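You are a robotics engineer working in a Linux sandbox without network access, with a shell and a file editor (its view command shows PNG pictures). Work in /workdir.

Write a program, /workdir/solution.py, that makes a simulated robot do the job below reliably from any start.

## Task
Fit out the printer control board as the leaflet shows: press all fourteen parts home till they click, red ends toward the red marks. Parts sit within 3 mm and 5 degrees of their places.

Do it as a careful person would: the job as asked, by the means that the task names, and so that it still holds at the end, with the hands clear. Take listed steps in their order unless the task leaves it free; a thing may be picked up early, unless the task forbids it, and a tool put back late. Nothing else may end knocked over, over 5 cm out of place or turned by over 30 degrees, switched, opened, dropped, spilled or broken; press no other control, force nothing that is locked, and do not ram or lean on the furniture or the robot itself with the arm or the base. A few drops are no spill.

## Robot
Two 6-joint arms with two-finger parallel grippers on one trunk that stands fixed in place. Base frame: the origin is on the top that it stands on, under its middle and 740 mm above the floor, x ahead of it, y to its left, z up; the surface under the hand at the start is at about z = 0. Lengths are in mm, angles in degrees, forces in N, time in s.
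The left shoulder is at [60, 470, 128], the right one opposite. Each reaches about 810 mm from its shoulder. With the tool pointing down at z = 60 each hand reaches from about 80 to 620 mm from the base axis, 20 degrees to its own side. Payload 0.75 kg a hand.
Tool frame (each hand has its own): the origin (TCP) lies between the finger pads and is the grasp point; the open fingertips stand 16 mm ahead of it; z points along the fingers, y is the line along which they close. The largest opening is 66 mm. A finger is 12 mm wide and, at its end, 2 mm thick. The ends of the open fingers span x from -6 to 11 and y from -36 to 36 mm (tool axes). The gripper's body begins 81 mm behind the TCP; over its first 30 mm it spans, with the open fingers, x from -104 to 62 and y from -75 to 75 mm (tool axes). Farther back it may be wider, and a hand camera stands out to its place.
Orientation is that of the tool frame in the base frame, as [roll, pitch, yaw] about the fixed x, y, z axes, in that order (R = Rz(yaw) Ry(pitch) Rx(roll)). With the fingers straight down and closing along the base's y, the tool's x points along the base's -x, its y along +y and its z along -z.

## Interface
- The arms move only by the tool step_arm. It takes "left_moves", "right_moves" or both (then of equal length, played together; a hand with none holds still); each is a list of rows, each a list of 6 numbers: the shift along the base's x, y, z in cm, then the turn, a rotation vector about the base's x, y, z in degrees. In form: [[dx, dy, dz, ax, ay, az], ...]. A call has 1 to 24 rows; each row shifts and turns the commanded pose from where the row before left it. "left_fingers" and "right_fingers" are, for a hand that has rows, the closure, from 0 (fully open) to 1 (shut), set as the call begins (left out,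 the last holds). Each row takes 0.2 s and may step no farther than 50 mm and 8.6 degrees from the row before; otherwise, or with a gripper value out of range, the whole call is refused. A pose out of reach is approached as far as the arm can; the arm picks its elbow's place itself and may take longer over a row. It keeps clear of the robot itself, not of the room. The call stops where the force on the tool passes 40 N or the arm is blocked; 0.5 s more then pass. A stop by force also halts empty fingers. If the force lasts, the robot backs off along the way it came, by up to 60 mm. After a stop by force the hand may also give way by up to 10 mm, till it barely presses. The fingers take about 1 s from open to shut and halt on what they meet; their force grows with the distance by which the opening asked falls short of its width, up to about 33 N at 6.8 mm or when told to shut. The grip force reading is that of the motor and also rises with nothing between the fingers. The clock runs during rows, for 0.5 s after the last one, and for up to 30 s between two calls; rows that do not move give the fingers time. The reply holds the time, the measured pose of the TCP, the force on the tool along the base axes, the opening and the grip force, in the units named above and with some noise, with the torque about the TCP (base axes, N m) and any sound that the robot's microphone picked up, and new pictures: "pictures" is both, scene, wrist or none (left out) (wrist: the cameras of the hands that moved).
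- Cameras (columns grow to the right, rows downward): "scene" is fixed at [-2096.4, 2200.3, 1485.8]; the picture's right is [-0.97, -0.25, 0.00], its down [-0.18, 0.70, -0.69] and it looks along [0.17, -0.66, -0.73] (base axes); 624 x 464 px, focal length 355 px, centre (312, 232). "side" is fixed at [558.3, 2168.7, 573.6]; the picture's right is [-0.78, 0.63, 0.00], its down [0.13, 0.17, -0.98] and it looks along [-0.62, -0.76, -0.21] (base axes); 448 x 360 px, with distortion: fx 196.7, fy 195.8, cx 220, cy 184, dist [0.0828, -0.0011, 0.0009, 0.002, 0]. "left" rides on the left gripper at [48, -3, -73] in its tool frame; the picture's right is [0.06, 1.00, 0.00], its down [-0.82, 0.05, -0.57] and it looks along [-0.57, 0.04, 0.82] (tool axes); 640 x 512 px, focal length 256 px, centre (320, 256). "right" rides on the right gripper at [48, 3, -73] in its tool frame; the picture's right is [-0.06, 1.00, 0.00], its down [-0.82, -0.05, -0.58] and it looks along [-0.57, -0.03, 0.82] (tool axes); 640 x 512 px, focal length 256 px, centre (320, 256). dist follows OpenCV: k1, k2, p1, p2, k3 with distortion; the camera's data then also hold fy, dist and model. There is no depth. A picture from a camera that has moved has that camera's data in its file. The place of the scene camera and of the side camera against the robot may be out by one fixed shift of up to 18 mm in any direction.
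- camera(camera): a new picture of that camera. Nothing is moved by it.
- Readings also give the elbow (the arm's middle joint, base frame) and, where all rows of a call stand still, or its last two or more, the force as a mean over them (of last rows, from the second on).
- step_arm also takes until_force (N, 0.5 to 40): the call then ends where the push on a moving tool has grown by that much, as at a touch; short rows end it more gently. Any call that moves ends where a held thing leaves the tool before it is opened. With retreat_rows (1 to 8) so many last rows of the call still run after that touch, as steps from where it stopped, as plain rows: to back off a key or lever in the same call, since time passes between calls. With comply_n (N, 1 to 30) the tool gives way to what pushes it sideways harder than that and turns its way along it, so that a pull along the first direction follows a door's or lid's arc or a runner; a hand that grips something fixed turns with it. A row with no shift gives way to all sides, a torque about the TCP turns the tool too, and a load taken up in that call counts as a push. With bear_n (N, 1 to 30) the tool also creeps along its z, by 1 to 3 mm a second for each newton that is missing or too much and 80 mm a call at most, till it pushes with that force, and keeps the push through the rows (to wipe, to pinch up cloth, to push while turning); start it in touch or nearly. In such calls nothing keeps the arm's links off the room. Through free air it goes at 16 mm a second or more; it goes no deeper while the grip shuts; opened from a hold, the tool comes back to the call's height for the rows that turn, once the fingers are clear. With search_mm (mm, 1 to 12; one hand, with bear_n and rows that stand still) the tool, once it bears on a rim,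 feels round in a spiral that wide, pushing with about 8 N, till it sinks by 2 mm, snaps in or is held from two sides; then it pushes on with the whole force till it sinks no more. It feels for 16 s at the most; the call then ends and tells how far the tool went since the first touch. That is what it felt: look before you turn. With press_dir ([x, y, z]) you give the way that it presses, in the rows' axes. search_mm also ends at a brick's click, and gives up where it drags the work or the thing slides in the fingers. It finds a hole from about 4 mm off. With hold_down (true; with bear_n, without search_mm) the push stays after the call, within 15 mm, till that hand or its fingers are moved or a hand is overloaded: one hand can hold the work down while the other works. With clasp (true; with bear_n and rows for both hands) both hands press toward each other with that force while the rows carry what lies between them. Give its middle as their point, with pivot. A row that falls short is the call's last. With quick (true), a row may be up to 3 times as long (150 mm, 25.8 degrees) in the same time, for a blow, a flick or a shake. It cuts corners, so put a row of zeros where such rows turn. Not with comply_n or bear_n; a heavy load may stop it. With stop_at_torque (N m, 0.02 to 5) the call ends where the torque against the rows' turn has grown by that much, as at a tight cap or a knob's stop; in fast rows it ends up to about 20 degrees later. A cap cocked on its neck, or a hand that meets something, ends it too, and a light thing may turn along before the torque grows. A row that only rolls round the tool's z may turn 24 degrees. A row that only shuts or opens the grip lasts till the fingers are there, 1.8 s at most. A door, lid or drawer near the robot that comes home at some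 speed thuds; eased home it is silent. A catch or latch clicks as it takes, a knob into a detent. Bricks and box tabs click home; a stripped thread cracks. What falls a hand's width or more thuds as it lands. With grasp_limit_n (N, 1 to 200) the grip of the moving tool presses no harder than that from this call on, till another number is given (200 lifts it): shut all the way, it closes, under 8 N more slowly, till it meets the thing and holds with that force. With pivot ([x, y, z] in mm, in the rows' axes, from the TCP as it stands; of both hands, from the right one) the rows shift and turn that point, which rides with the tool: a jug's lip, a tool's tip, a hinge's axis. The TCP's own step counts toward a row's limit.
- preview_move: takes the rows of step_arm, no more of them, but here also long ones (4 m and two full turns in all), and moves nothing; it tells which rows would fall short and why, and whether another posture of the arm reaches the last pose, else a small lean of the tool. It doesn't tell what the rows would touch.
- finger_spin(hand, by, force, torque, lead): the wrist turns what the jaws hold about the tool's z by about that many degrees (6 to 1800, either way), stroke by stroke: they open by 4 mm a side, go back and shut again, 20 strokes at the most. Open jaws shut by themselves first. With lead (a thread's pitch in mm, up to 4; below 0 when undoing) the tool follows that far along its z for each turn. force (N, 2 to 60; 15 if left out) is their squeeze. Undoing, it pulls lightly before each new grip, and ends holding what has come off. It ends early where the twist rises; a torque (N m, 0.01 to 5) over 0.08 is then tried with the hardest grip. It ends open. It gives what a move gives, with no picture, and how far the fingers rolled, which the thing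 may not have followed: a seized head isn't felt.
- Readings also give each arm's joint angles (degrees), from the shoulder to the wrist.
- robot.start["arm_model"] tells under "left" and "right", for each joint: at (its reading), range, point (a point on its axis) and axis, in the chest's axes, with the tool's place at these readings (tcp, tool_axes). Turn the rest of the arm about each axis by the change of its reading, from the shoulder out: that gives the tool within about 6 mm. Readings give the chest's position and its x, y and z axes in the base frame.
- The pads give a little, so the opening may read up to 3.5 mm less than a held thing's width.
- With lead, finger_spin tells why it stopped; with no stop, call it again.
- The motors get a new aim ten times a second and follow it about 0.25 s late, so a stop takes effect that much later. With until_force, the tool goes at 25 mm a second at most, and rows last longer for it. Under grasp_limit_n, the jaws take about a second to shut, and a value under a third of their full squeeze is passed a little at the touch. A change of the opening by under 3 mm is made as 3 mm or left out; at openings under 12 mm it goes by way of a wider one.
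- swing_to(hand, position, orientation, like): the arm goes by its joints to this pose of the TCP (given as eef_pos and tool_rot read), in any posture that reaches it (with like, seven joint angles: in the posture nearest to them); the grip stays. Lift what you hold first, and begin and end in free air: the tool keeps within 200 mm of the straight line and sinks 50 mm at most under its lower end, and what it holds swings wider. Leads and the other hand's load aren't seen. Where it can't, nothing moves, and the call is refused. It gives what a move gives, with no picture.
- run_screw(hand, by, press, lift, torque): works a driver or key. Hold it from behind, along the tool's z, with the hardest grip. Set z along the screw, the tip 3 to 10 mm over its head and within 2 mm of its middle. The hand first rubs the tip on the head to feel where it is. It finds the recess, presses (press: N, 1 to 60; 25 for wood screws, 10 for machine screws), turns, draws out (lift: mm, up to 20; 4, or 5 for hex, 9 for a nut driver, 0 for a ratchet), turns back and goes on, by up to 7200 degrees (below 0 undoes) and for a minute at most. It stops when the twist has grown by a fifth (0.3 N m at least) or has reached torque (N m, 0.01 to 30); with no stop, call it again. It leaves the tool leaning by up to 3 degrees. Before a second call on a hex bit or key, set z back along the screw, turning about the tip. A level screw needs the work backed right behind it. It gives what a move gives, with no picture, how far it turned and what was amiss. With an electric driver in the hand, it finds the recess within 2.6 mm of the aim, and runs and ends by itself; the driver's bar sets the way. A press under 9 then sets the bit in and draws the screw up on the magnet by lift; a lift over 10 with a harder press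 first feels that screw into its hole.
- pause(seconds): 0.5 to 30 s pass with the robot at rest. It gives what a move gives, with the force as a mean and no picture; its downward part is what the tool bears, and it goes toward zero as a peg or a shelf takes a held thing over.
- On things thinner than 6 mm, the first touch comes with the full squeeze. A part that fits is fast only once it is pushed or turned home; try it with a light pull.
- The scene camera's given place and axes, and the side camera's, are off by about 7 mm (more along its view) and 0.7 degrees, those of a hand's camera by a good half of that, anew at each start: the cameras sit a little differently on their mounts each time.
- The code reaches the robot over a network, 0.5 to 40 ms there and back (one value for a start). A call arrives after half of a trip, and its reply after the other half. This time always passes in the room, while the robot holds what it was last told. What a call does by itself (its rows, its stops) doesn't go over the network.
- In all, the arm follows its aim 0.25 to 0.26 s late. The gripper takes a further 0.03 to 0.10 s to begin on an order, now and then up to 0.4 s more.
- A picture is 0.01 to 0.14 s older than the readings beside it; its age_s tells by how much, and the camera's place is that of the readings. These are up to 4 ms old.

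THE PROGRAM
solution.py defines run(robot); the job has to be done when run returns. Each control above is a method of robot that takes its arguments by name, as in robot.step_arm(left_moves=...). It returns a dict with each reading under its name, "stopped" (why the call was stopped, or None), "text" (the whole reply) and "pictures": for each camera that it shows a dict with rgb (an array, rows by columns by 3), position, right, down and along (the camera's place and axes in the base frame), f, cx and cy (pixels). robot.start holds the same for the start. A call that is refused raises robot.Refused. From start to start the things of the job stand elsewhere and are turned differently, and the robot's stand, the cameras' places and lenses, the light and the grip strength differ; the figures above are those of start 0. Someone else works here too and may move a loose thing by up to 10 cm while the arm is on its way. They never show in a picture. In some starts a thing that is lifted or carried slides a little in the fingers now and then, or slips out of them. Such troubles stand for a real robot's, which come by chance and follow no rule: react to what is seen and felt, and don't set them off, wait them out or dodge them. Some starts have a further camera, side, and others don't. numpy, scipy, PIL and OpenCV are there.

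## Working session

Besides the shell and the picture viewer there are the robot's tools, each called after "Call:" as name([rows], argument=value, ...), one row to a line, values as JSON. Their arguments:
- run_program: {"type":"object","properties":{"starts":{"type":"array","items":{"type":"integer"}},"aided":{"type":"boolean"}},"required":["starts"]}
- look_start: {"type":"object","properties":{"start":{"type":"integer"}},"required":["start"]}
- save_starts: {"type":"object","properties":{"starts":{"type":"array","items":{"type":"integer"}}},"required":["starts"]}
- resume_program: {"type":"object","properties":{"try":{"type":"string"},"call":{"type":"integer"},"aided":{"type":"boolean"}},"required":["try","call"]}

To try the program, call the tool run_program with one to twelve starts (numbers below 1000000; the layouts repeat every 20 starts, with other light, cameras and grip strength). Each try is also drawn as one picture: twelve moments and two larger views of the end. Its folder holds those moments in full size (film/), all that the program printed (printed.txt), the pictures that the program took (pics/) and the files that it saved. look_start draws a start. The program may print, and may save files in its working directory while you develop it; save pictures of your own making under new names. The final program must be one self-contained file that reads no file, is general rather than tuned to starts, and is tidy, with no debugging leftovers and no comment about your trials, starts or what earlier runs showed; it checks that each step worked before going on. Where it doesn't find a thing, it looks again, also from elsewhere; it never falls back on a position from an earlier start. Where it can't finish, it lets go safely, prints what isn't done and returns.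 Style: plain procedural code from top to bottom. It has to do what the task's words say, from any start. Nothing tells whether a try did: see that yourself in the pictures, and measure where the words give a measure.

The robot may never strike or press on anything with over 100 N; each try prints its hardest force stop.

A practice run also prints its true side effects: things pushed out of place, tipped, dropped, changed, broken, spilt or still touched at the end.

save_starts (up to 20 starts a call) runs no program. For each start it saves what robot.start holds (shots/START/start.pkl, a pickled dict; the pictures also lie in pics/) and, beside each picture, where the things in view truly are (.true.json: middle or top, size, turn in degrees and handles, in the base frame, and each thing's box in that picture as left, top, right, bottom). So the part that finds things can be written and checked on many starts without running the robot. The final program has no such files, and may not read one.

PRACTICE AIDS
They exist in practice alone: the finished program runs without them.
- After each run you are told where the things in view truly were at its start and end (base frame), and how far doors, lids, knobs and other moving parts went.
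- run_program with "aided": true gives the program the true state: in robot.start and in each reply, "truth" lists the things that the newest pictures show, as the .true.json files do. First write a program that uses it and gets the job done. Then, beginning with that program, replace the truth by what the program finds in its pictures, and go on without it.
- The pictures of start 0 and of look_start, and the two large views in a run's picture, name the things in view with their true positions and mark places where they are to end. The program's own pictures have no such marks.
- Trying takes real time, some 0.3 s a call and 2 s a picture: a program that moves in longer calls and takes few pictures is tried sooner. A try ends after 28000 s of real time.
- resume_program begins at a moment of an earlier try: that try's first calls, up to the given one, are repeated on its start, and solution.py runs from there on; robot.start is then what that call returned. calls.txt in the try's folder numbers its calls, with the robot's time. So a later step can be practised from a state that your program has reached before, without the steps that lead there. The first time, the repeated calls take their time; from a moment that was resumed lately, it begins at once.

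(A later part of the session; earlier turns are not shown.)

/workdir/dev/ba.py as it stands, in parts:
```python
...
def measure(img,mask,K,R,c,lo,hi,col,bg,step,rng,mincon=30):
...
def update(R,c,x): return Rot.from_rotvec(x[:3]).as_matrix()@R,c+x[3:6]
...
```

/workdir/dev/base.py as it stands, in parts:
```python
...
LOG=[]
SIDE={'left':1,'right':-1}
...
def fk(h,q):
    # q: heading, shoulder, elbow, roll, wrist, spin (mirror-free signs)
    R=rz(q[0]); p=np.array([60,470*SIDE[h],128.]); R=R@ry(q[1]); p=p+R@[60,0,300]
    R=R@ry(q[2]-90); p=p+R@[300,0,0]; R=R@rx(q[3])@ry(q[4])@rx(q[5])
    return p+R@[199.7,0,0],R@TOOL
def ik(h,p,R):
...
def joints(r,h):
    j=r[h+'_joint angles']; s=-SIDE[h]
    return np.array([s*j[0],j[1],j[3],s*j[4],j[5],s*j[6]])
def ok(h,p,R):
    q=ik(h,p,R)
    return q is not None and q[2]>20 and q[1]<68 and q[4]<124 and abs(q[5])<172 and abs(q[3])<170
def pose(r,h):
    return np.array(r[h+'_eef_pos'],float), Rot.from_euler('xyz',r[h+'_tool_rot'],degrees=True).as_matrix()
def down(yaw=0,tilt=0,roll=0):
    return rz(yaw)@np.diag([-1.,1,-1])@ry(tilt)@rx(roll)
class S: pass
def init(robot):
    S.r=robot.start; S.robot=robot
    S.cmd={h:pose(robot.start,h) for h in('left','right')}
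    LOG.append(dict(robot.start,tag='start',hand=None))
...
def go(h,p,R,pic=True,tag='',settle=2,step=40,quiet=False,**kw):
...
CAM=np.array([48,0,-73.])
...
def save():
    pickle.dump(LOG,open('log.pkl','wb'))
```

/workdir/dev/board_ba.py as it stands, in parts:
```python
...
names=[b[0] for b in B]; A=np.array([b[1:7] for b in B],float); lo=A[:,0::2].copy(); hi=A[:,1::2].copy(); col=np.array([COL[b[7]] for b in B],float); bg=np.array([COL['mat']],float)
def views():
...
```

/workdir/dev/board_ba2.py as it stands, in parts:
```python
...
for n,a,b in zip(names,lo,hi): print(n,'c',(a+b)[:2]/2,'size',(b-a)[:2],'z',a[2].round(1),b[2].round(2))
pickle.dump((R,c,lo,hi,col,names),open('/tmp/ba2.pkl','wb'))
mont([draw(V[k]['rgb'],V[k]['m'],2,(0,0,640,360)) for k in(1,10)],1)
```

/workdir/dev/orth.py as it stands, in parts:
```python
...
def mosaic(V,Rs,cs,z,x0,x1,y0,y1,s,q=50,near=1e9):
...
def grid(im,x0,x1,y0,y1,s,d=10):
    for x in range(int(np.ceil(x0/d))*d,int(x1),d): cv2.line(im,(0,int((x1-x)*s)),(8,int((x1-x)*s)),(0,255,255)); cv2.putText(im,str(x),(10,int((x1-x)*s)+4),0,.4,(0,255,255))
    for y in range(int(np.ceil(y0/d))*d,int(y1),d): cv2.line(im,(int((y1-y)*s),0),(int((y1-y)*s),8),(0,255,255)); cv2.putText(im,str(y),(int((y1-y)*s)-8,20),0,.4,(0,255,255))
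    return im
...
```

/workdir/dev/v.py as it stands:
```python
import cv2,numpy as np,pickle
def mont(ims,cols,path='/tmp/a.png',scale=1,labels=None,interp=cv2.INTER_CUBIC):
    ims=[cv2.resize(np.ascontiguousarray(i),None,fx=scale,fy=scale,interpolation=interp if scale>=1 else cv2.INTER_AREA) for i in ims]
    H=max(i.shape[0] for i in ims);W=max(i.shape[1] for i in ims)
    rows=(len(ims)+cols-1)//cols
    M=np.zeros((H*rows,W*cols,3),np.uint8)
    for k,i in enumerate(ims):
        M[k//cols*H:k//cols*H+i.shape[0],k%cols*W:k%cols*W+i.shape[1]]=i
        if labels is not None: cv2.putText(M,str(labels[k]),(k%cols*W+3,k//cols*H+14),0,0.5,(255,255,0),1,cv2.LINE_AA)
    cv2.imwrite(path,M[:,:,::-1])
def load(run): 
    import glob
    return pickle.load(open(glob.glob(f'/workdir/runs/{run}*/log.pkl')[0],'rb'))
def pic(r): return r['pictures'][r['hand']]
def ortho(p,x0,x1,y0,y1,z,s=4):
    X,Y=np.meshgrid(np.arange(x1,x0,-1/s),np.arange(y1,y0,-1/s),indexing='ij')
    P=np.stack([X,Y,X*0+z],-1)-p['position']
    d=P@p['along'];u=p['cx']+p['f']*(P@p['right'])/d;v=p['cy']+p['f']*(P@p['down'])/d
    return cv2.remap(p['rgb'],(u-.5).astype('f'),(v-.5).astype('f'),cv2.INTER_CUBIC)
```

View /tmp/a.png

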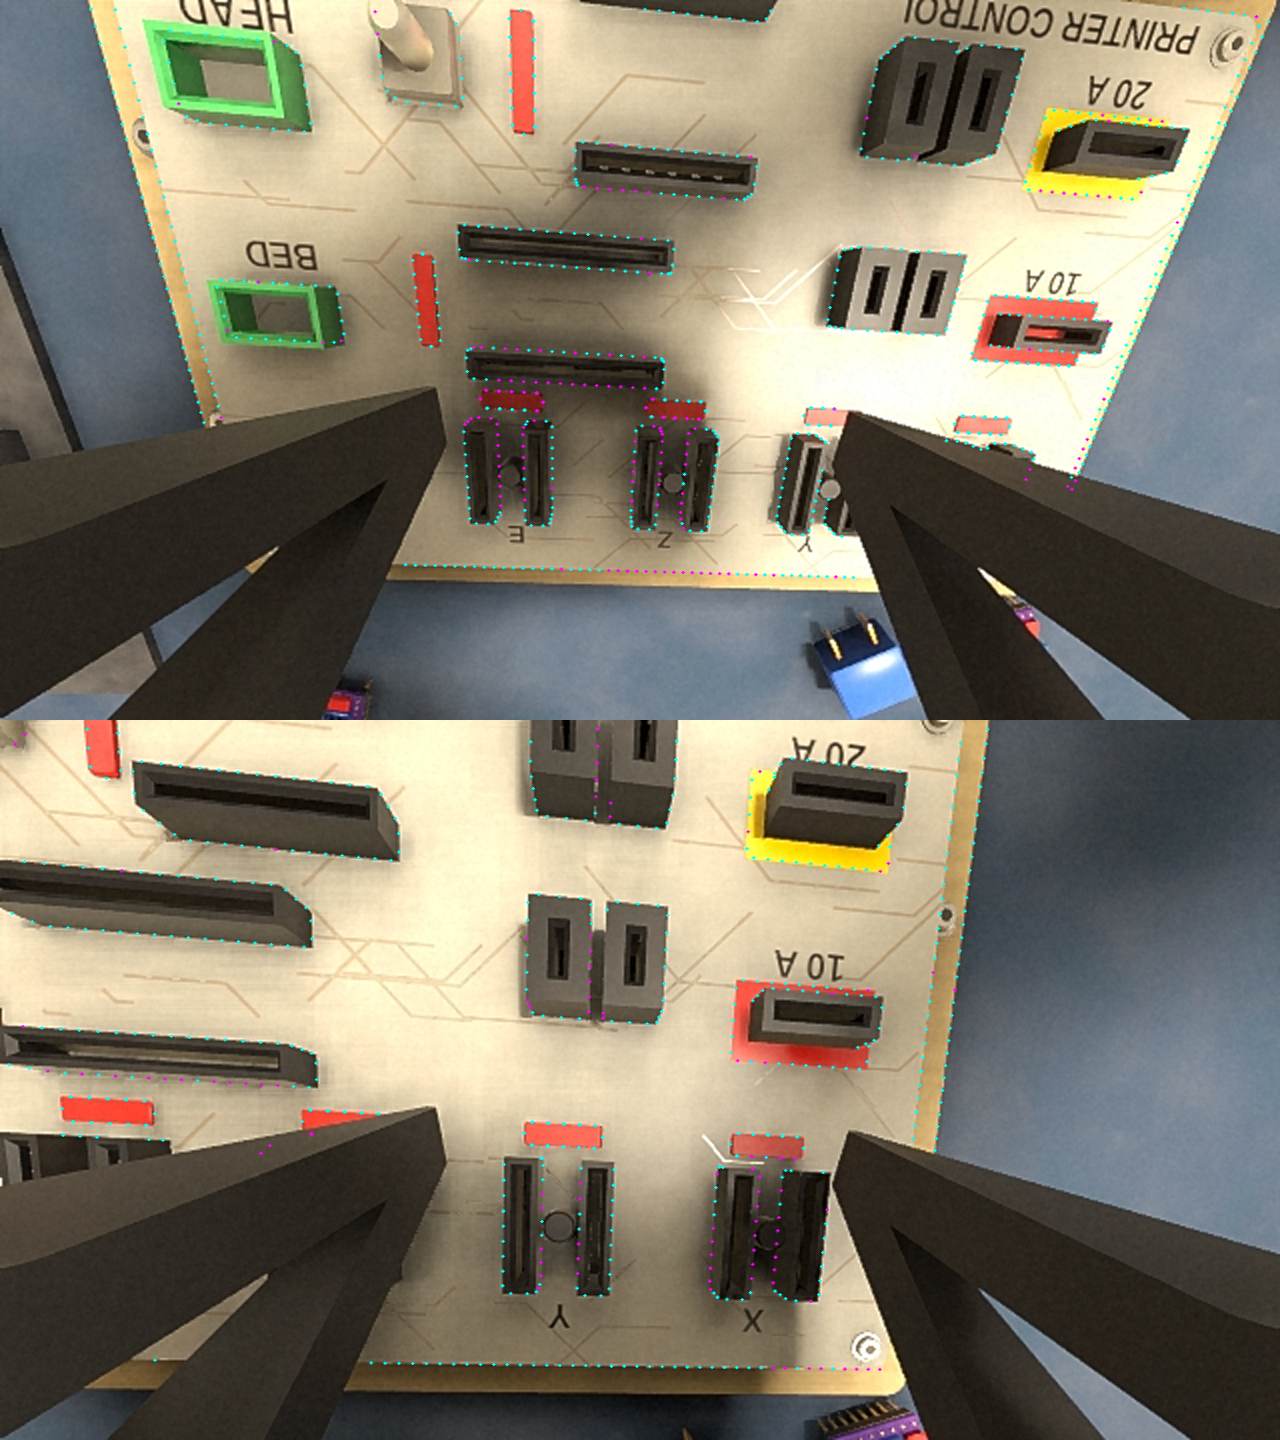

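```bash
cd /workdir; cat > dev/board_ba3.py <<'EOF'
import sys; sys.path.insert(0,'dev')
from orth import *
V=views(); R,c,lo,hi,col,names=pickle.load(open('/tmp/ba2.pkl','rb')); K=(256.2,320,256)
c=(c+[.1,.03,0])*.9905; lo=(lo+[.1,.03,0])*.9905; hi=(hi+[.1,.03,0])*.9905
for k,x in enumerate((40,2,-36)): b=names.index(f't{k}'); lo[b]=[x-5.2,-93.3,0]; hi[b]=[x+5.2,-74.7,9]
lo[0]=[-72,-114,-12]; hi[0]=[66,114,-5]
nb=len(lo); N=6*nb+6*len(V)
for it,rng in enumerate((8,8,6,6,4,4,3,3,2,2,2)):
    Js=[];rs=[];ws=[]
    for k,v in enumerate(V):
        m=measure(v['img'],v['mask'],K,R[k],c[k],lo,hi,col,bg,2.5,rng); n=len(m['off']); J=np.zeros((n,6*nb),'f'); GP=m['G']@R[k]; i=np.arange(n)
        for a in range(3): J[i,m['b']*6+a]=GP[:,a]*(1-m['w'][:,a]); J[i,m['b']*6+3+a]=GP[:,a]*m['w'][:,a]
        Js.append(J); rs.append(m['off']); ws.append(m['wt']); v['m']=m
    J=np.vstack(Js).astype(float);r0=np.concatenate(rs);w0=np.concatenate(ws); x=np.zeros(6*nb)
    pri=np.full(6*nb,.5 if it>6 else 1e6); pri[:6]=.5
    for b,n in enumerate(names):
        if n[0]=='t': pri[6*b:6*b+6]=.5
        if b>1: pri[6*b+2]=1e8
        if hi[b,2]<.5 and b>0: pri[6*b+5]=1e8
    for j in range(4):
        W=w0/(1+((r0-J@x)/(rng*.3))**2)**2; x=np.linalg.solve(J.T@(J*W[:,None])+np.diag(pri),J.T@(W*r0))
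    y=x[:6*nb].reshape(-1,6); lo+=y[:,:3]; hi+=y[:,3:]
for n,a,b in zip(names,lo,hi):
    if n in('wood','pcb','t0','t1','t2','enc'): print(n,'c',(a+b)[:2]/2,'size',(b-a)[:2],'z',a[2].round(1),b[2].round(2))
pickle.dump((R,c,lo,hi,col,names),open('dev/ba3.pkl','wb'))
ims=[]
for z,x,y in((8.4,34,75),(8.4,-2,-40),(8.4,-4,80),(10,-10,42),(9,2,-84),(20,-42,-52)):
    a=(x-16,x+16,y-16,y+16,13); im=mosaic(V,R,c,z,*a,near=150); im=(255*(im/255.)**.6).astype('u1'); ims.append(grid(im,*a,d=4))
mont(ims,3)
EOF
time python3 dev/board_ba3.py
```

```text
wood c [-4.84 -0.01] size [134.02 229.48] z -10.3 -9.09
pcb c [-0.   -0.02] size [123.77 207.7 ] z -1.5 0.0
t0 c [ 39.86 -83.92] size [11.14 19.44] z -0.0 6.32
t1 c [  1.7  -83.98] size [10.7 19.6] z -0.0 4.75
t2 c [-36.01 -83.95] size [11.41 19.36] z -0.0 5.17
enc c [-42.1 -51.9] size [11.48 11.8 ] z 0.0 6.96
real	0m5.539s
user	0m7.312s
sys	0m0.425s
```

View /tmp/a.png

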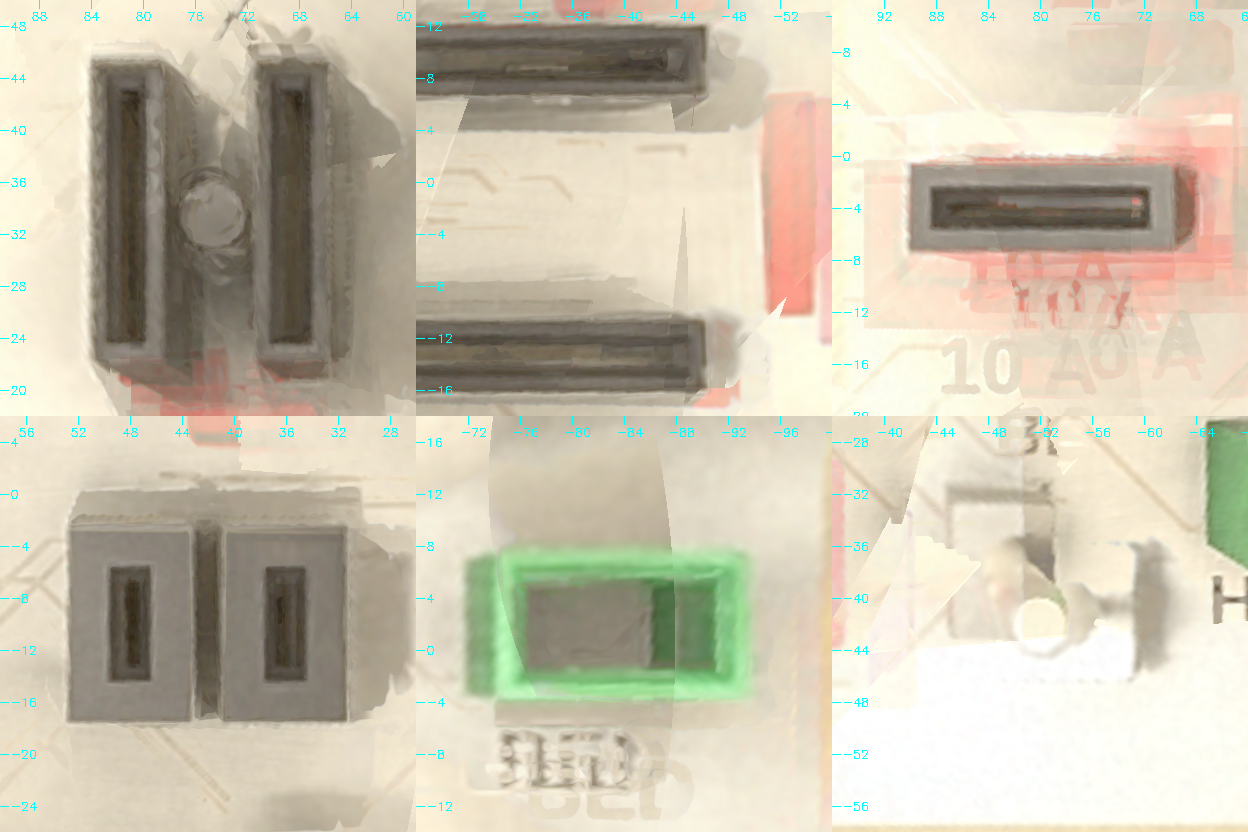

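```bash
cd /workdir; cat > /tmp/t.py <<'EOF'
import sys; sys.path.insert(0,'dev')
from base import *; from v import *
np.set_printoptions(suppress=True,precision=2,linewidth=170)
def jac(h,q):
    p,R=fk(h,q); J=np.zeros((6,6))
    for k in range(6):
        d=np.zeros(6); d[k]=.01; p1,R1=fk(h,q+d); J[:3,k]=(p1-p)/1000/np.radians(.01); J[3:,k]=Rot.from_matrix(R1@R.T).as_rotvec()/np.radians(.01)
    return J
L=load('004')
for r in L[1:20]+L[21:23]:
    h=r['hand']; q=joints(r,h); qc=ik(h,*r['cmd']); tau=jac(h,q).T@np.r_[r[h+'_mean force'],r[h+'_moment']]
    print(h,qc-ik(h,*pose(r,h)),tau)
EOF
python3 /tmp/t.py
```

```text
right [ 0.26 -0.66  1.64 -0.31 -1.25 -0.06] [ 0.05 -0.11 -2.82  0.   -2.09  0.03]
left [-0.3   0.72 -0.09  1.25  0.3  -1.1 ] [-0.33 -2.09 -2.24  0.12 -0.58 -0.08]
left [-0.57  1.45 -0.74 -0.56  0.54  0.25] [ 0.1  -1.5  -1.68  0.19  0.2  -0.04]
left [-0.09  0.62 -1.81 -0.33  1.2   0.71] [ 1.09  0.4   3.4  -0.26  1.88  0.07]
left [-0.42  0.84 -0.61 -1.04  0.56  0.87] [ 0.05 -1.97 -2.13  0.38  0.03 -0.02]
left [-0.44  0.28 -1.85 -0.27  1.61  0.59] [ 1.59  0.58  3.52 -0.25  2.4   0.05]
left [-0.11  0.15 -0.59 -0.83  0.34  0.82] [-0.35 -1.45 -2.25  0.42 -0.51 -0.03]
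left [ 0.17 -1.73 -0.56 -0.48  0.46 -0.12] [-0.28  2.48  1.96 -0.11 -0.03  0.02]
left [ 0.2   1.05 -1.78 -0.41  0.72  0.66] [-0.38  1.76  4.52  0.37  2.84 -0.02]
left [-0.07  0.81 -1.72 -0.42  1.03 -0.  ] [-0.94  2.26  4.63  0.13  3.41  0.02]
left [-0.65 -1.88 -0.13  1.09 -0.15 -0.49] [-0.36 -1.14 -4.82  0.04 -3.52 -0.01]
left [-0.6   0.75 -1.6   0.93  0.54 -0.42] [0.57 2.45 4.32 0.02 3.73 0.01]
left [-0.34 -2.62  1.67  1.35 -2.18 -0.92] [-1.03 -0.47 -4.32  0.05 -2.88 -0.03]
left [-0.32 -0.56  0.71  0.27 -1.75  0.13] [-0.41  1.41  4.48  0.31  2.59  0.01]
left [-0.74 -1.46  0.11  1.37 -0.48 -1.75] [ 0.16 -0.2  -3.99  0.02 -2.29  0.04]
left [-0.06  0.87 -1.54 -0.5   0.64  0.26] [ 0.72  1.07  4.14 -0.25  2.24 -0.01]
left [ 0.19 -1.72  0.19 -0.66 -0.27  0.5 ] [-0.67 -0.03 -3.85  0.11 -2.42 -0.  ]
left [ 0.47  0.33 -0.87 -0.94 -0.14  0.38] [ 0.02  1.5   4.5  -0.14  2.58  0.05]
left [ 0.03  1.31 -2.75 -0.43  1.74 -0.19] [-1.26  1.67  4.5   0.36  3.22 -0.04]
right [-0.04  0.53  0.29 -0.13 -0.43 -0.14] [-0.03  0.95  3.35  0.05  1.94 -0.02]
right [ 0.25  0.49  1.43  0.25 -1.96 -0.48] [-0.16 -0.01  3.18 -0.28  3.48 -0.08]
```

```bash
cd /workdir; cat >> dev/base.py <<'EOF'
def jrows(h,q1,step=35,astep=7):
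    p0,R0=S.cmd[h]; q0=ik(h,p0,R0); n=1
    while True:
        P=[(p0,R0)]+[fk(h,q0+(q1-q0)*(k+1)/n) for k in range(n)]
        rs=[np.r_[(b[0]-a[0])/10,Rot.from_matrix(b[1]@a[1].T).as_rotvec(degrees=True)] for a,b in zip(P,P[1:])]
        if max(np.linalg.norm(r[:3]) for r in rs)*10<step and max(np.linalg.norm(r[3:]) for r in rs)<astep: return [[float(v) for v in r] for r in rs]
        n+=1
def rows(h,p,R,step=35,astep=7): return jrows(h,ik(h,p,R),step,astep)
EOF
cat dev/base.py > solution.py; cat >> solution.py <<'EOF'
def run(robot):
    init(robot); rng=np.random.default_rng(1)
    B=np.array([350,40,10.])
    for h,o in(('left','right'),('right','left')):
        s=SIDE[h]
        go(o,[300,-300*s,250],down(0),tag='park',pic=False)
        go(h,[300,120*s,200],down(0),pic=False)
        n=0
        while n<30:
            R=down(rng.uniform(-150,150),rng.uniform(-25,20),rng.uniform(-10,10)); p=np.array([rng.uniform(180,420),s*rng.uniform(-30,200),rng.uniform(90,220)])
            c=p+R@CAM; d=B-c; q=d@R; q/=np.linalg.norm(q); a=np.degrees(np.arctan2(-q[0],q[2]))
            if not ok(h,p,R) or ik(h,p,R)[2]<28 or not 25<a<65 or abs(q[1])>.4 or np.linalg.norm(d)>280: continue
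            go(h,p,R,tag='rand',quiet=True); n+=1
        p=np.array([350,100. if s>0 else -30,100]); R=down(0)
        go(h,p+[0,0,50],R,pic=False); go(h,p,R,tag='z')
        rad=np.r_[p[:2]-[60,470*s],0]; rad/=np.linalg.norm(rad); tan=np.cross([0,0,1],rad)
        for nm,d in(('z',np.array([0,0,1.])),('r',rad),('t',tan)):
            for k,a in enumerate(list(range(1,15))+list(range(13,-15,-1))+list(range(-13,1))):
                go(h,p+d*a*(1.5 if nm=='z' else .7),R,tag=nm,pic=k%5==0,settle=0,quiet=True)
        for k in range(5): r=robot.pause(seconds=2); r.update(tag='pause',hand=h,cmd=S.cmd[h]); LOG.append(r)
        go(h,p+[0,0,100],R,pic=False)
    save()
EOF
```

```text
(no output)
```

Call:
run_program(starts=[0,3])

```text
start 0: the program crashed; ended at 324 s after 242 calls; force stops 0; side effects: none; picture: runs/005_start0/film.png
truly, at the start (base frame, mm): stepper driver middle [431.0, 158.0, 14.0], turned -162.0 degrees; stepper driver middle [467.0, -51.0, 14.0], turned -103.0 degrees; red fuse middle [323.0, -194.0, 4.0], turned -13.0 degrees; plug-in relay middle [410.0, 279.0, 17.0], turned -4.0 degrees; plug-in relay middle [443.0, 115.0, 10.0], turned -60.0 degrees; terminal block middle [428.0, -181.0, 14.0], turned -18.0 degrees; processor module middle [260.0, -212.0, 8.0], turned -70.0 degrees; scrap tray middle [350.0, 383.0, 13.0], turned -90.0 degrees; leaflet middle [602.0, 40.0, 133.0], turned -90.0 degrees; worn gear middle [405.0, 538.0, 9.0], turned -90.0 degrees; leaflet middle [619.0, 568.0, 133.0], turned -90.0 degrees
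truly, at the end (base frame, mm): stepper driver middle [431.0, 158.0, 14.0], turned -162.0 degrees; stepper driver middle [467.0, -51.0, 14.0], turned -103.0 degrees; red fuse middle [323.0, -194.0, 4.0], turned -13.0 degrees; plug-in relay middle [410.0, 279.0, 17.0], turned -4.0 degrees; plug-in relay middle [443.0, 115.0, 10.0], turned -60.0 degrees; terminal block middle [428.0, -181.0, 14.0], turned -18.0 degrees; leaflet middle [602.0, 40.0, 133.0], turned -90.0 degrees; scrap tray middle [350.0, 383.0, 13.0], turned -90.0 degrees; leaflet middle [619.0, 568.0, 133.0], turned -90.0 degrees
park right t 2.4 err [ 0.6 -0.1  4. ] [-0.   0.5  0.1] F [7.2, 5.9, 4.4] None
 left t 4.1 err [-0.8  3.1  1.3] [ 0.7  0.2 -0. ] F [-7.2, 11.0, -4.4] None
 left t 100.0 err [  1.5  -0.8 -13. ] [ 1.4  1.  -0.3] F [10.7, -13.7, 3.6] None
z left t 101.3 err [ 1.7 -0.9  1.5] [-0.1 -0.2 -0. ] F [3.8, -5.3, 4.7] None
 left t 235.3 err [  2.2  -1.8 -17.4] [1.5 0.9 0.2] F [-2.8, 2.9, -7.7] None
park left t 237.4 err [ 2.4 -3.4 -1.1] [0.2 0.4 0.2] F [8.3, -7.2, 5.7] None
 right t 239.6 err [-1.9 -5.1  5.7] [ 0.4 -0.1  0.2] F [-6.0, -9.5, -2.0] None
 right t 322.7 err [-4.1 -0.8  3.5] [ 0.5 -0.2  0.6] F [-10.2, -14.1, -5.1] None
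z right t 324.0 err [-3.6 -0.9  7.1] [ 0.5 -0.2  0.5] F [0.9, 3.6, 3.3] None
Traceback (most recent call last):
  File "solution.py", line 88, in run
    rad=np.r_[p[:2]-[60,470*s],0]; rad/=np.linalg.norm(rad); tan=np.cross([0,0,1],rad)
                                   ^^^^^^^^^^^^^^^^^^^^^^^^
numpy._core._exceptions._UFuncOutputCastingError: Cannot cast ufunc 'divide' output from dtype('float64') to dtype('int64') with casting rule 'same_kind'

start 3: the program crashed; ended at 332 s after 242 calls; force stops 0; side effects: none; picture: runs/005_start3/film.png
truly, at the start (base frame, mm): stepper driver middle [254.0, 295.0, 14.0], turned -138.0 degrees; stepper driver middle [243.0, 187.0, 14.0], turned -61.0 degrees; stepper driver middle [292.0, 237.0, 14.0], turned -138.0 degrees; stepper driver middle [171.0, 54.0, 12.0], turned -38.0 degrees; red fuse middle [477.0, 59.0, 5.0], turned 131.0 degrees; plug-in relay middle [188.0, 119.0, 17.0], turned 89.0 degrees; yellow fuse middle [350.0, -258.0, 3.0], turned 116.0 degrees; plug-in relay middle [169.0, 235.0, 15.0], turned 13.0 degrees; terminal block middle [174.0, -120.0, 12.0], turned 135.0 degrees; terminal block middle [452.0, -32.0, 14.0], turned 103.0 degrees; terminal block middle [492.0, -194.0, 12.0], turned -155.0 degrees; processor module middle [473.0, 231.0, 9.0], turned -70.0 degrees; display module middle [232.0, 43.0, 10.0], turned -148.0 degrees; menu knob middle [481.0, 136.0, 10.0], turned 130.0 degrees; scrap tray middle [350.0, 383.0, 13.0], turned -90.0 degrees; leaflet middle [619.0, 48.0, 133.0], turned -90.0 degrees
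truly, at the end (base frame, mm): stepper driver middle [254.0, 295.0, 14.0], turned -138.0 degrees; stepper driver middle [243.0, 187.0, 14.0], turned -61.0 degrees; stepper driver middle [292.0, 237.0, 14.0], turned -138.0 degrees; stepper driver middle [171.0, 54.0, 12.0], turned -38.0 degrees; red fuse middle [477.0, 59.0, 5.0], turned 131.0 degrees; plug-in relay middle [188.0, 119.0, 17.0], turned 89.0 degrees; yellow fuse middle [350.0, -258.0, 3.0], turned 116.0 degrees; plug-in relay middle [169.0, 235.0, 15.0], turned 13.0 degrees; terminal block middle [174.0, -120.0, 12.0], turned 135.0 degrees; terminal block middle [452.0, -32.0, 14.0], turned 103.0 degrees; terminal block middle [492.0, -194.0, 12.0], turned -155.0 degrees; processor module middle [473.0, 231.0, 9.0], turned -70.0 degrees; display module middle [232.0, 43.0, 10.0], turned -148.0 degrees; menu knob middle [481.0, 136.0, 10.0], turned 130.0 degrees; scrap tray middle [350.0, 383.0, 13.0], turned -90.0 degrees; leaflet middle [619.0, 48.0, 133.0], turned -90.0 degrees
park right t 2.2 err [-0.8  2.7  3.1] [-0.3  0.5 -0.2] F [8.2, 6.1, 4.4] None
 left t 3.5 err [ 1.4 -1.3 -4.1] [ 0.6  0.2 -0. ] F [6.1, -8.2, 3.4] None
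 left t 100.5 err [  1.9  -0.4 -13.1] [1.2 1.2 0.1] F [9.9, -11.0, 1.2] None
z left t 101.8 err [ 2.3 -0.6  3.6] [-0.3 -0.   0.1] F [2.9, -3.7, 4.4] None
 left t 241.9 err [ -0.9  -1.9 -16.6] [ 1.4  1.2 -0. ] F [0.3, -0.2, -6.2] None
park left t 244.1 err [ 3.5 -4.3  1.2] [-0.   0.4  0.1] F [7.1, -6.3, 4.3] None
 right t 246.2 err [-2.4 -5.8  5.2] [ 0.2 -0.2 -0.1] F [-5.4, -9.5, -3.0] None
 right t 330.4 err [-2.7 -2.4  3.9] [ 0.3 -0.2  0.1] F [-9.8, -14.6, -4.3] None
z right t 331.7 err [-1.  -0.4  9.1] [ 0.6 -0.5  0. ] F [0.9, 2.2, 4.5] None
Traceback (most recent call last):
  File "solution.py", line 88, in run
    rad=np.r_[p[:2]-[60,470*s],0]; rad/=np.linalg.norm(rad); tan=np.cross([0,0,1],rad)
                                   ^^^^^^^^^^^^^^^^^^^^^^^^
numpy._core._exceptions._UFuncOutputCastingError: Cannot cast ufunc 'divide' output from dtype('float64') to dtype('int64') with casting rule 'same_kind'
```

```bash
cd /workdir; cp solution.py dev/exp5.py; cat dev/base.py > solution.py; cat >> solution.py <<'EOF'
def run(robot):
  init(robot)
  try:
    for h,o in(('right','left'),):
        s=SIDE[h]
        go(o,[300,-300*s,250],down(0),tag='park',pic=False)
        p=np.array([350,-30,100.]); R=down(0)
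        go(h,p+[0,0,50],R,pic=False); go(h,p,R,tag='z')
        rad=np.r_[p[:2]-[60,470*s],0]; rad/=np.linalg.norm(rad); tan=np.cross([0,0,1],rad)
        for nm,d in(('z',np.array([0,0,1.])),('r',rad),('t',tan)):
            for k,a in enumerate(list(range(1,15))+list(range(13,-15,-1))+list(range(-13,1))):
                go(h,p+d*a*(1.5 if nm=='z' else .7),R,tag=nm,pic=k%4==0,settle=0,quiet=True)
        for k in range(8): r=robot.pause(seconds=2); r.update(tag='pause',hand=h,cmd=S.cmd[h]); LOG.append(r)
        for sg in(1,-1):
            go(h,p+[0,0,40*sg],R,pic=False,tag='big'); go(h,p,R,tag='big',settle=0)
            for k in range(8): r=robot.pause(seconds=1+k); r.update(tag='pause',hand=h,cmd=S.cmd[h]); LOG.append(r)
  finally: save()
EOF
```

```text
(no output)
```

Call:
run_program(starts=[0])

```text
start 0: the program ran to its end; ended at 229 s after 199 calls; force stops 0; side effects: none; picture: runs/006_start0/film.png
truly, at the start (base frame, mm): stepper driver middle [431.0, 158.0, 14.0], turned -162.0 degrees; stepper driver middle [467.0, -51.0, 14.0], turned -103.0 degrees; red fuse middle [323.0, -194.0, 4.0], turned -13.0 degrees; plug-in relay middle [410.0, 279.0, 17.0], turned -4.0 degrees; plug-in relay middle [443.0, 115.0, 10.0], turned -60.0 degrees; terminal block middle [428.0, -181.0, 14.0], turned -18.0 degrees; processor module middle [260.0, -212.0, 8.0], turned -70.0 degrees; scrap tray middle [350.0, 383.0, 13.0], turned -90.0 degrees; leaflet middle [602.0, 40.0, 133.0], turned -90.0 degrees; worn gear middle [405.0, 538.0, 9.0], turned -90.0 degrees; leaflet middle [619.0, 568.0, 133.0], turned -90.0 degrees
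truly, at the end (base frame, mm): stepper driver middle [431.0, 158.0, 14.0], turned -162.0 degrees; stepper driver middle [467.0, -51.0, 14.0], turned -103.0 degrees; red fuse middle [323.0, -194.0, 4.0], turned -13.0 degrees; plug-in relay middle [410.0, 279.0, 17.0], turned -4.0 degrees; plug-in relay middle [443.0, 115.0, 10.0], turned -60.0 degrees; leaflet middle [602.0, 40.0, 133.0], turned -90.0 degrees; scrap tray middle [350.0, 383.0, 13.0], turned -90.0 degrees; worn gear middle [405.0, 538.0, 9.0], turned -90.0 degrees; leaflet middle [619.0, 568.0, 133.0], turned -90.0 degrees
park left t 1.6 err [ 2.2 -3.1 -0.4] [ 0.2  0.2 -0.2] F [8.6, -6.0, 4.9] None
 right t 3.1 err [-0.4 -2.8  9. ] [ 0.7 -0.6  0.1] F [1.5, 0.5, 3.8] None
z right t 4.4 err [ 0.4 -1.   9.8] [ 0.7 -0.6  0. ] F [0.9, 1.4, 4.6] None
big right t 146.1 err [-0.1  0.1  5. ] [ 0.5 -0.4  0.1] F [-10.5, -14.5, -5.1] None
big right t 146.8 err [-0.2 -0.7  8.6] [ 0.4 -0.4  0.1] F [1.7, 2.8, 3.1] None
big right t 187.9 err [ 0.3 -2.6  8.4] [ 0.7 -0.5 -0.1] F [2.0, 1.7, 4.4] None
big right t 188.8 err [-1.1 -4.6 -9.8] [-0.7  0.4  0. ] F [-3.6, -5.4, -4.4] None
```

```bash
cd /workdir; python3 -c "import matplotlib" ; cat >> dev/v.py <<'EOF'
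def plot(series,W=1300,H=220,path='/tmp/a.png'):
    ims=[]
    for title,ys in series:
        im=np.full((H,W,3),255,np.uint8); al=np.concatenate([np.ravel(y) for y in ys]); lo,hi=np.nanmin(al),np.nanmax(al); hi+=1e-6
        Y=lambda y:int(H-8-(y-lo)/(hi-lo)*(H-24))
        for t in np.linspace(lo,hi,5): cv2.line(im,(40,Y(t)),(W,Y(t)),(225,225,225)); cv2.putText(im,f'{t:.1f}',(0,Y(t)+4),0,.38,(0,0,0))
        for y,c in zip(ys,[(200,0,0),(0,150,0),(0,0,220),(200,120,0),(150,0,150),(0,150,150)]):
            pts=[(int(45+i*(W-50)/max(len(y)-1,1)),Y(v)) for i,v in enumerate(y) if np.isfinite(v)]
            cv2.polylines(im,[np.array(pts)],False,c,1,cv2.LINE_AA)
        cv2.putText(im,title,(60,12),0,.45,(0,0,0)); ims.append(im)
    cv2.imwrite(path,np.vstack(ims)[:,:,::-1])
EOF
python3 -c "
import sys; sys.path.insert(0,'dev')
from base import *; from v import *
L=load('006')[3:]; h='right'
qc=np.array([ik(h,*r['cmd']) for r in L]); q=np.array([ik(h,*pose(r,h)) for r in L]); m=qc[0]
plot([(f'j{k} cmd red, meas green, diff blue',[np.clip(a,-7,7) for a in (qc[:,k]-m[k],q[:,k]-m[k],qc[:,k]-q[:,k])]) for k in range(6)],H=160)
"
```

```text
Traceback (most recent call last):
  File "<string>", line 1, in <module>
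    import matplotlib
ModuleNotFoundError: No module named 'matplotlib'
```

View /tmp/a.png

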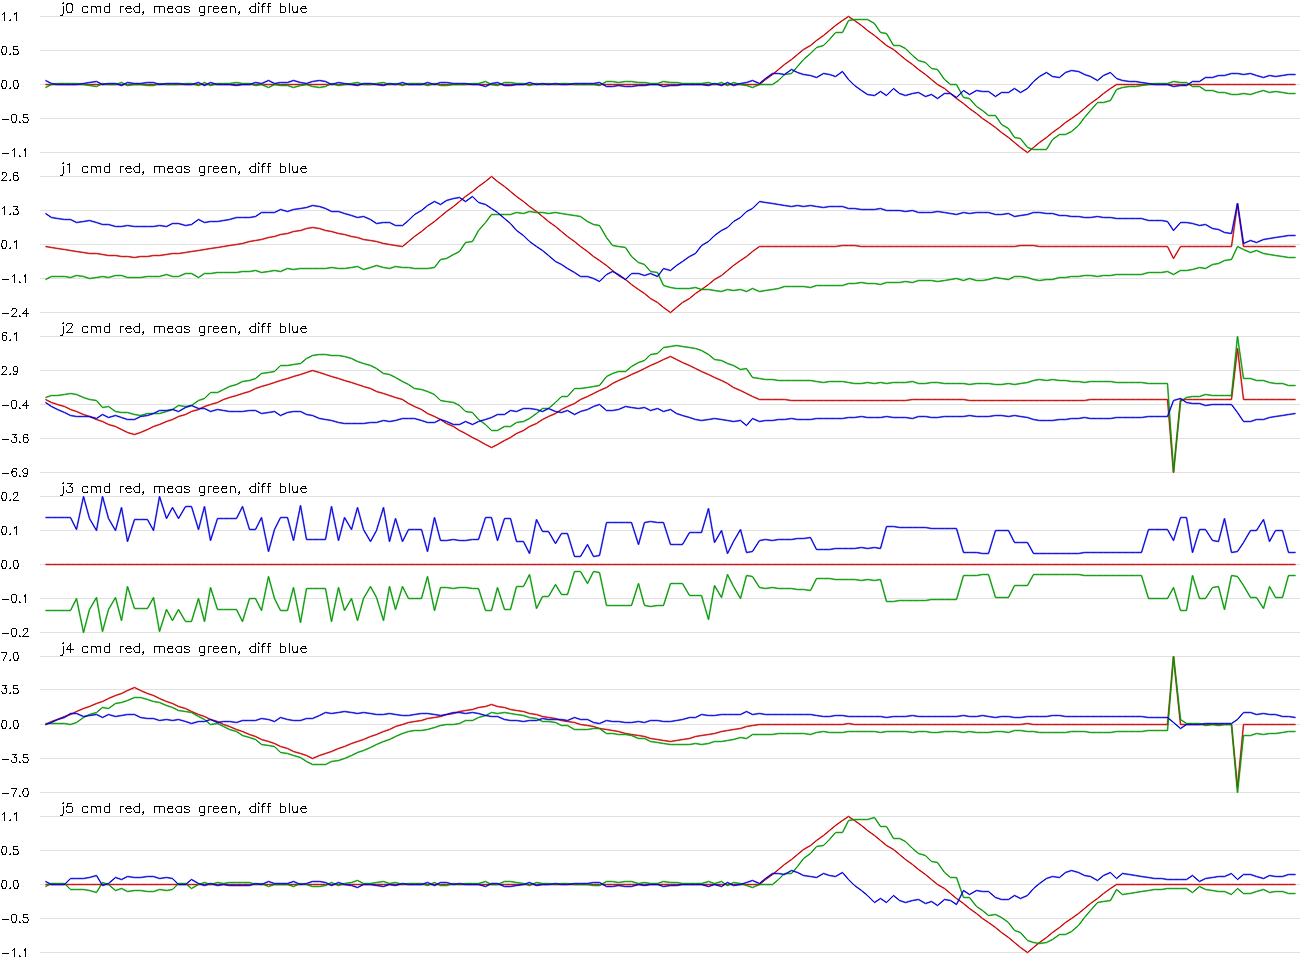

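```bash
cd /workdir; python3 -c "
import sys; sys.path.insert(0,'dev')
from base import *; from v import *
L=load('006')[3:]; h='right'
rad=np.r_[290,440,0.]; rad/=np.linalg.norm(rad); tan=np.cross([0,0,1],rad); A=np.array([rad,tan,[0,0,1]])
pc=np.array([A@(r['cmd'][0]-[350,-30,100]) for r in L]); p=np.array([A@(pose(r,h)[0]-[350,-30,100]) for r in L])
rv=np.array([A@Rot.from_matrix(pose(r,h)[1]@r['cmd'][1].T).as_rotvec(degrees=True) for r in L]); F=np.array([A@r['right_ft_force'] for r in L])
plot([(n+' cmd red, meas green, diff blue',[np.clip(a,-22,22) for a in (pc[:,k],p[:,k],p[:,k]-pc[:,k])]) for k,n in enumerate(('rad','tan','z'))]+[('rot',rv.T),('F',F.T)],H=190)
print([r['time'] for r in L[:5]])
"
```

```text
[4.4, 5.1, 5.8, 6.5, 7.2]
```

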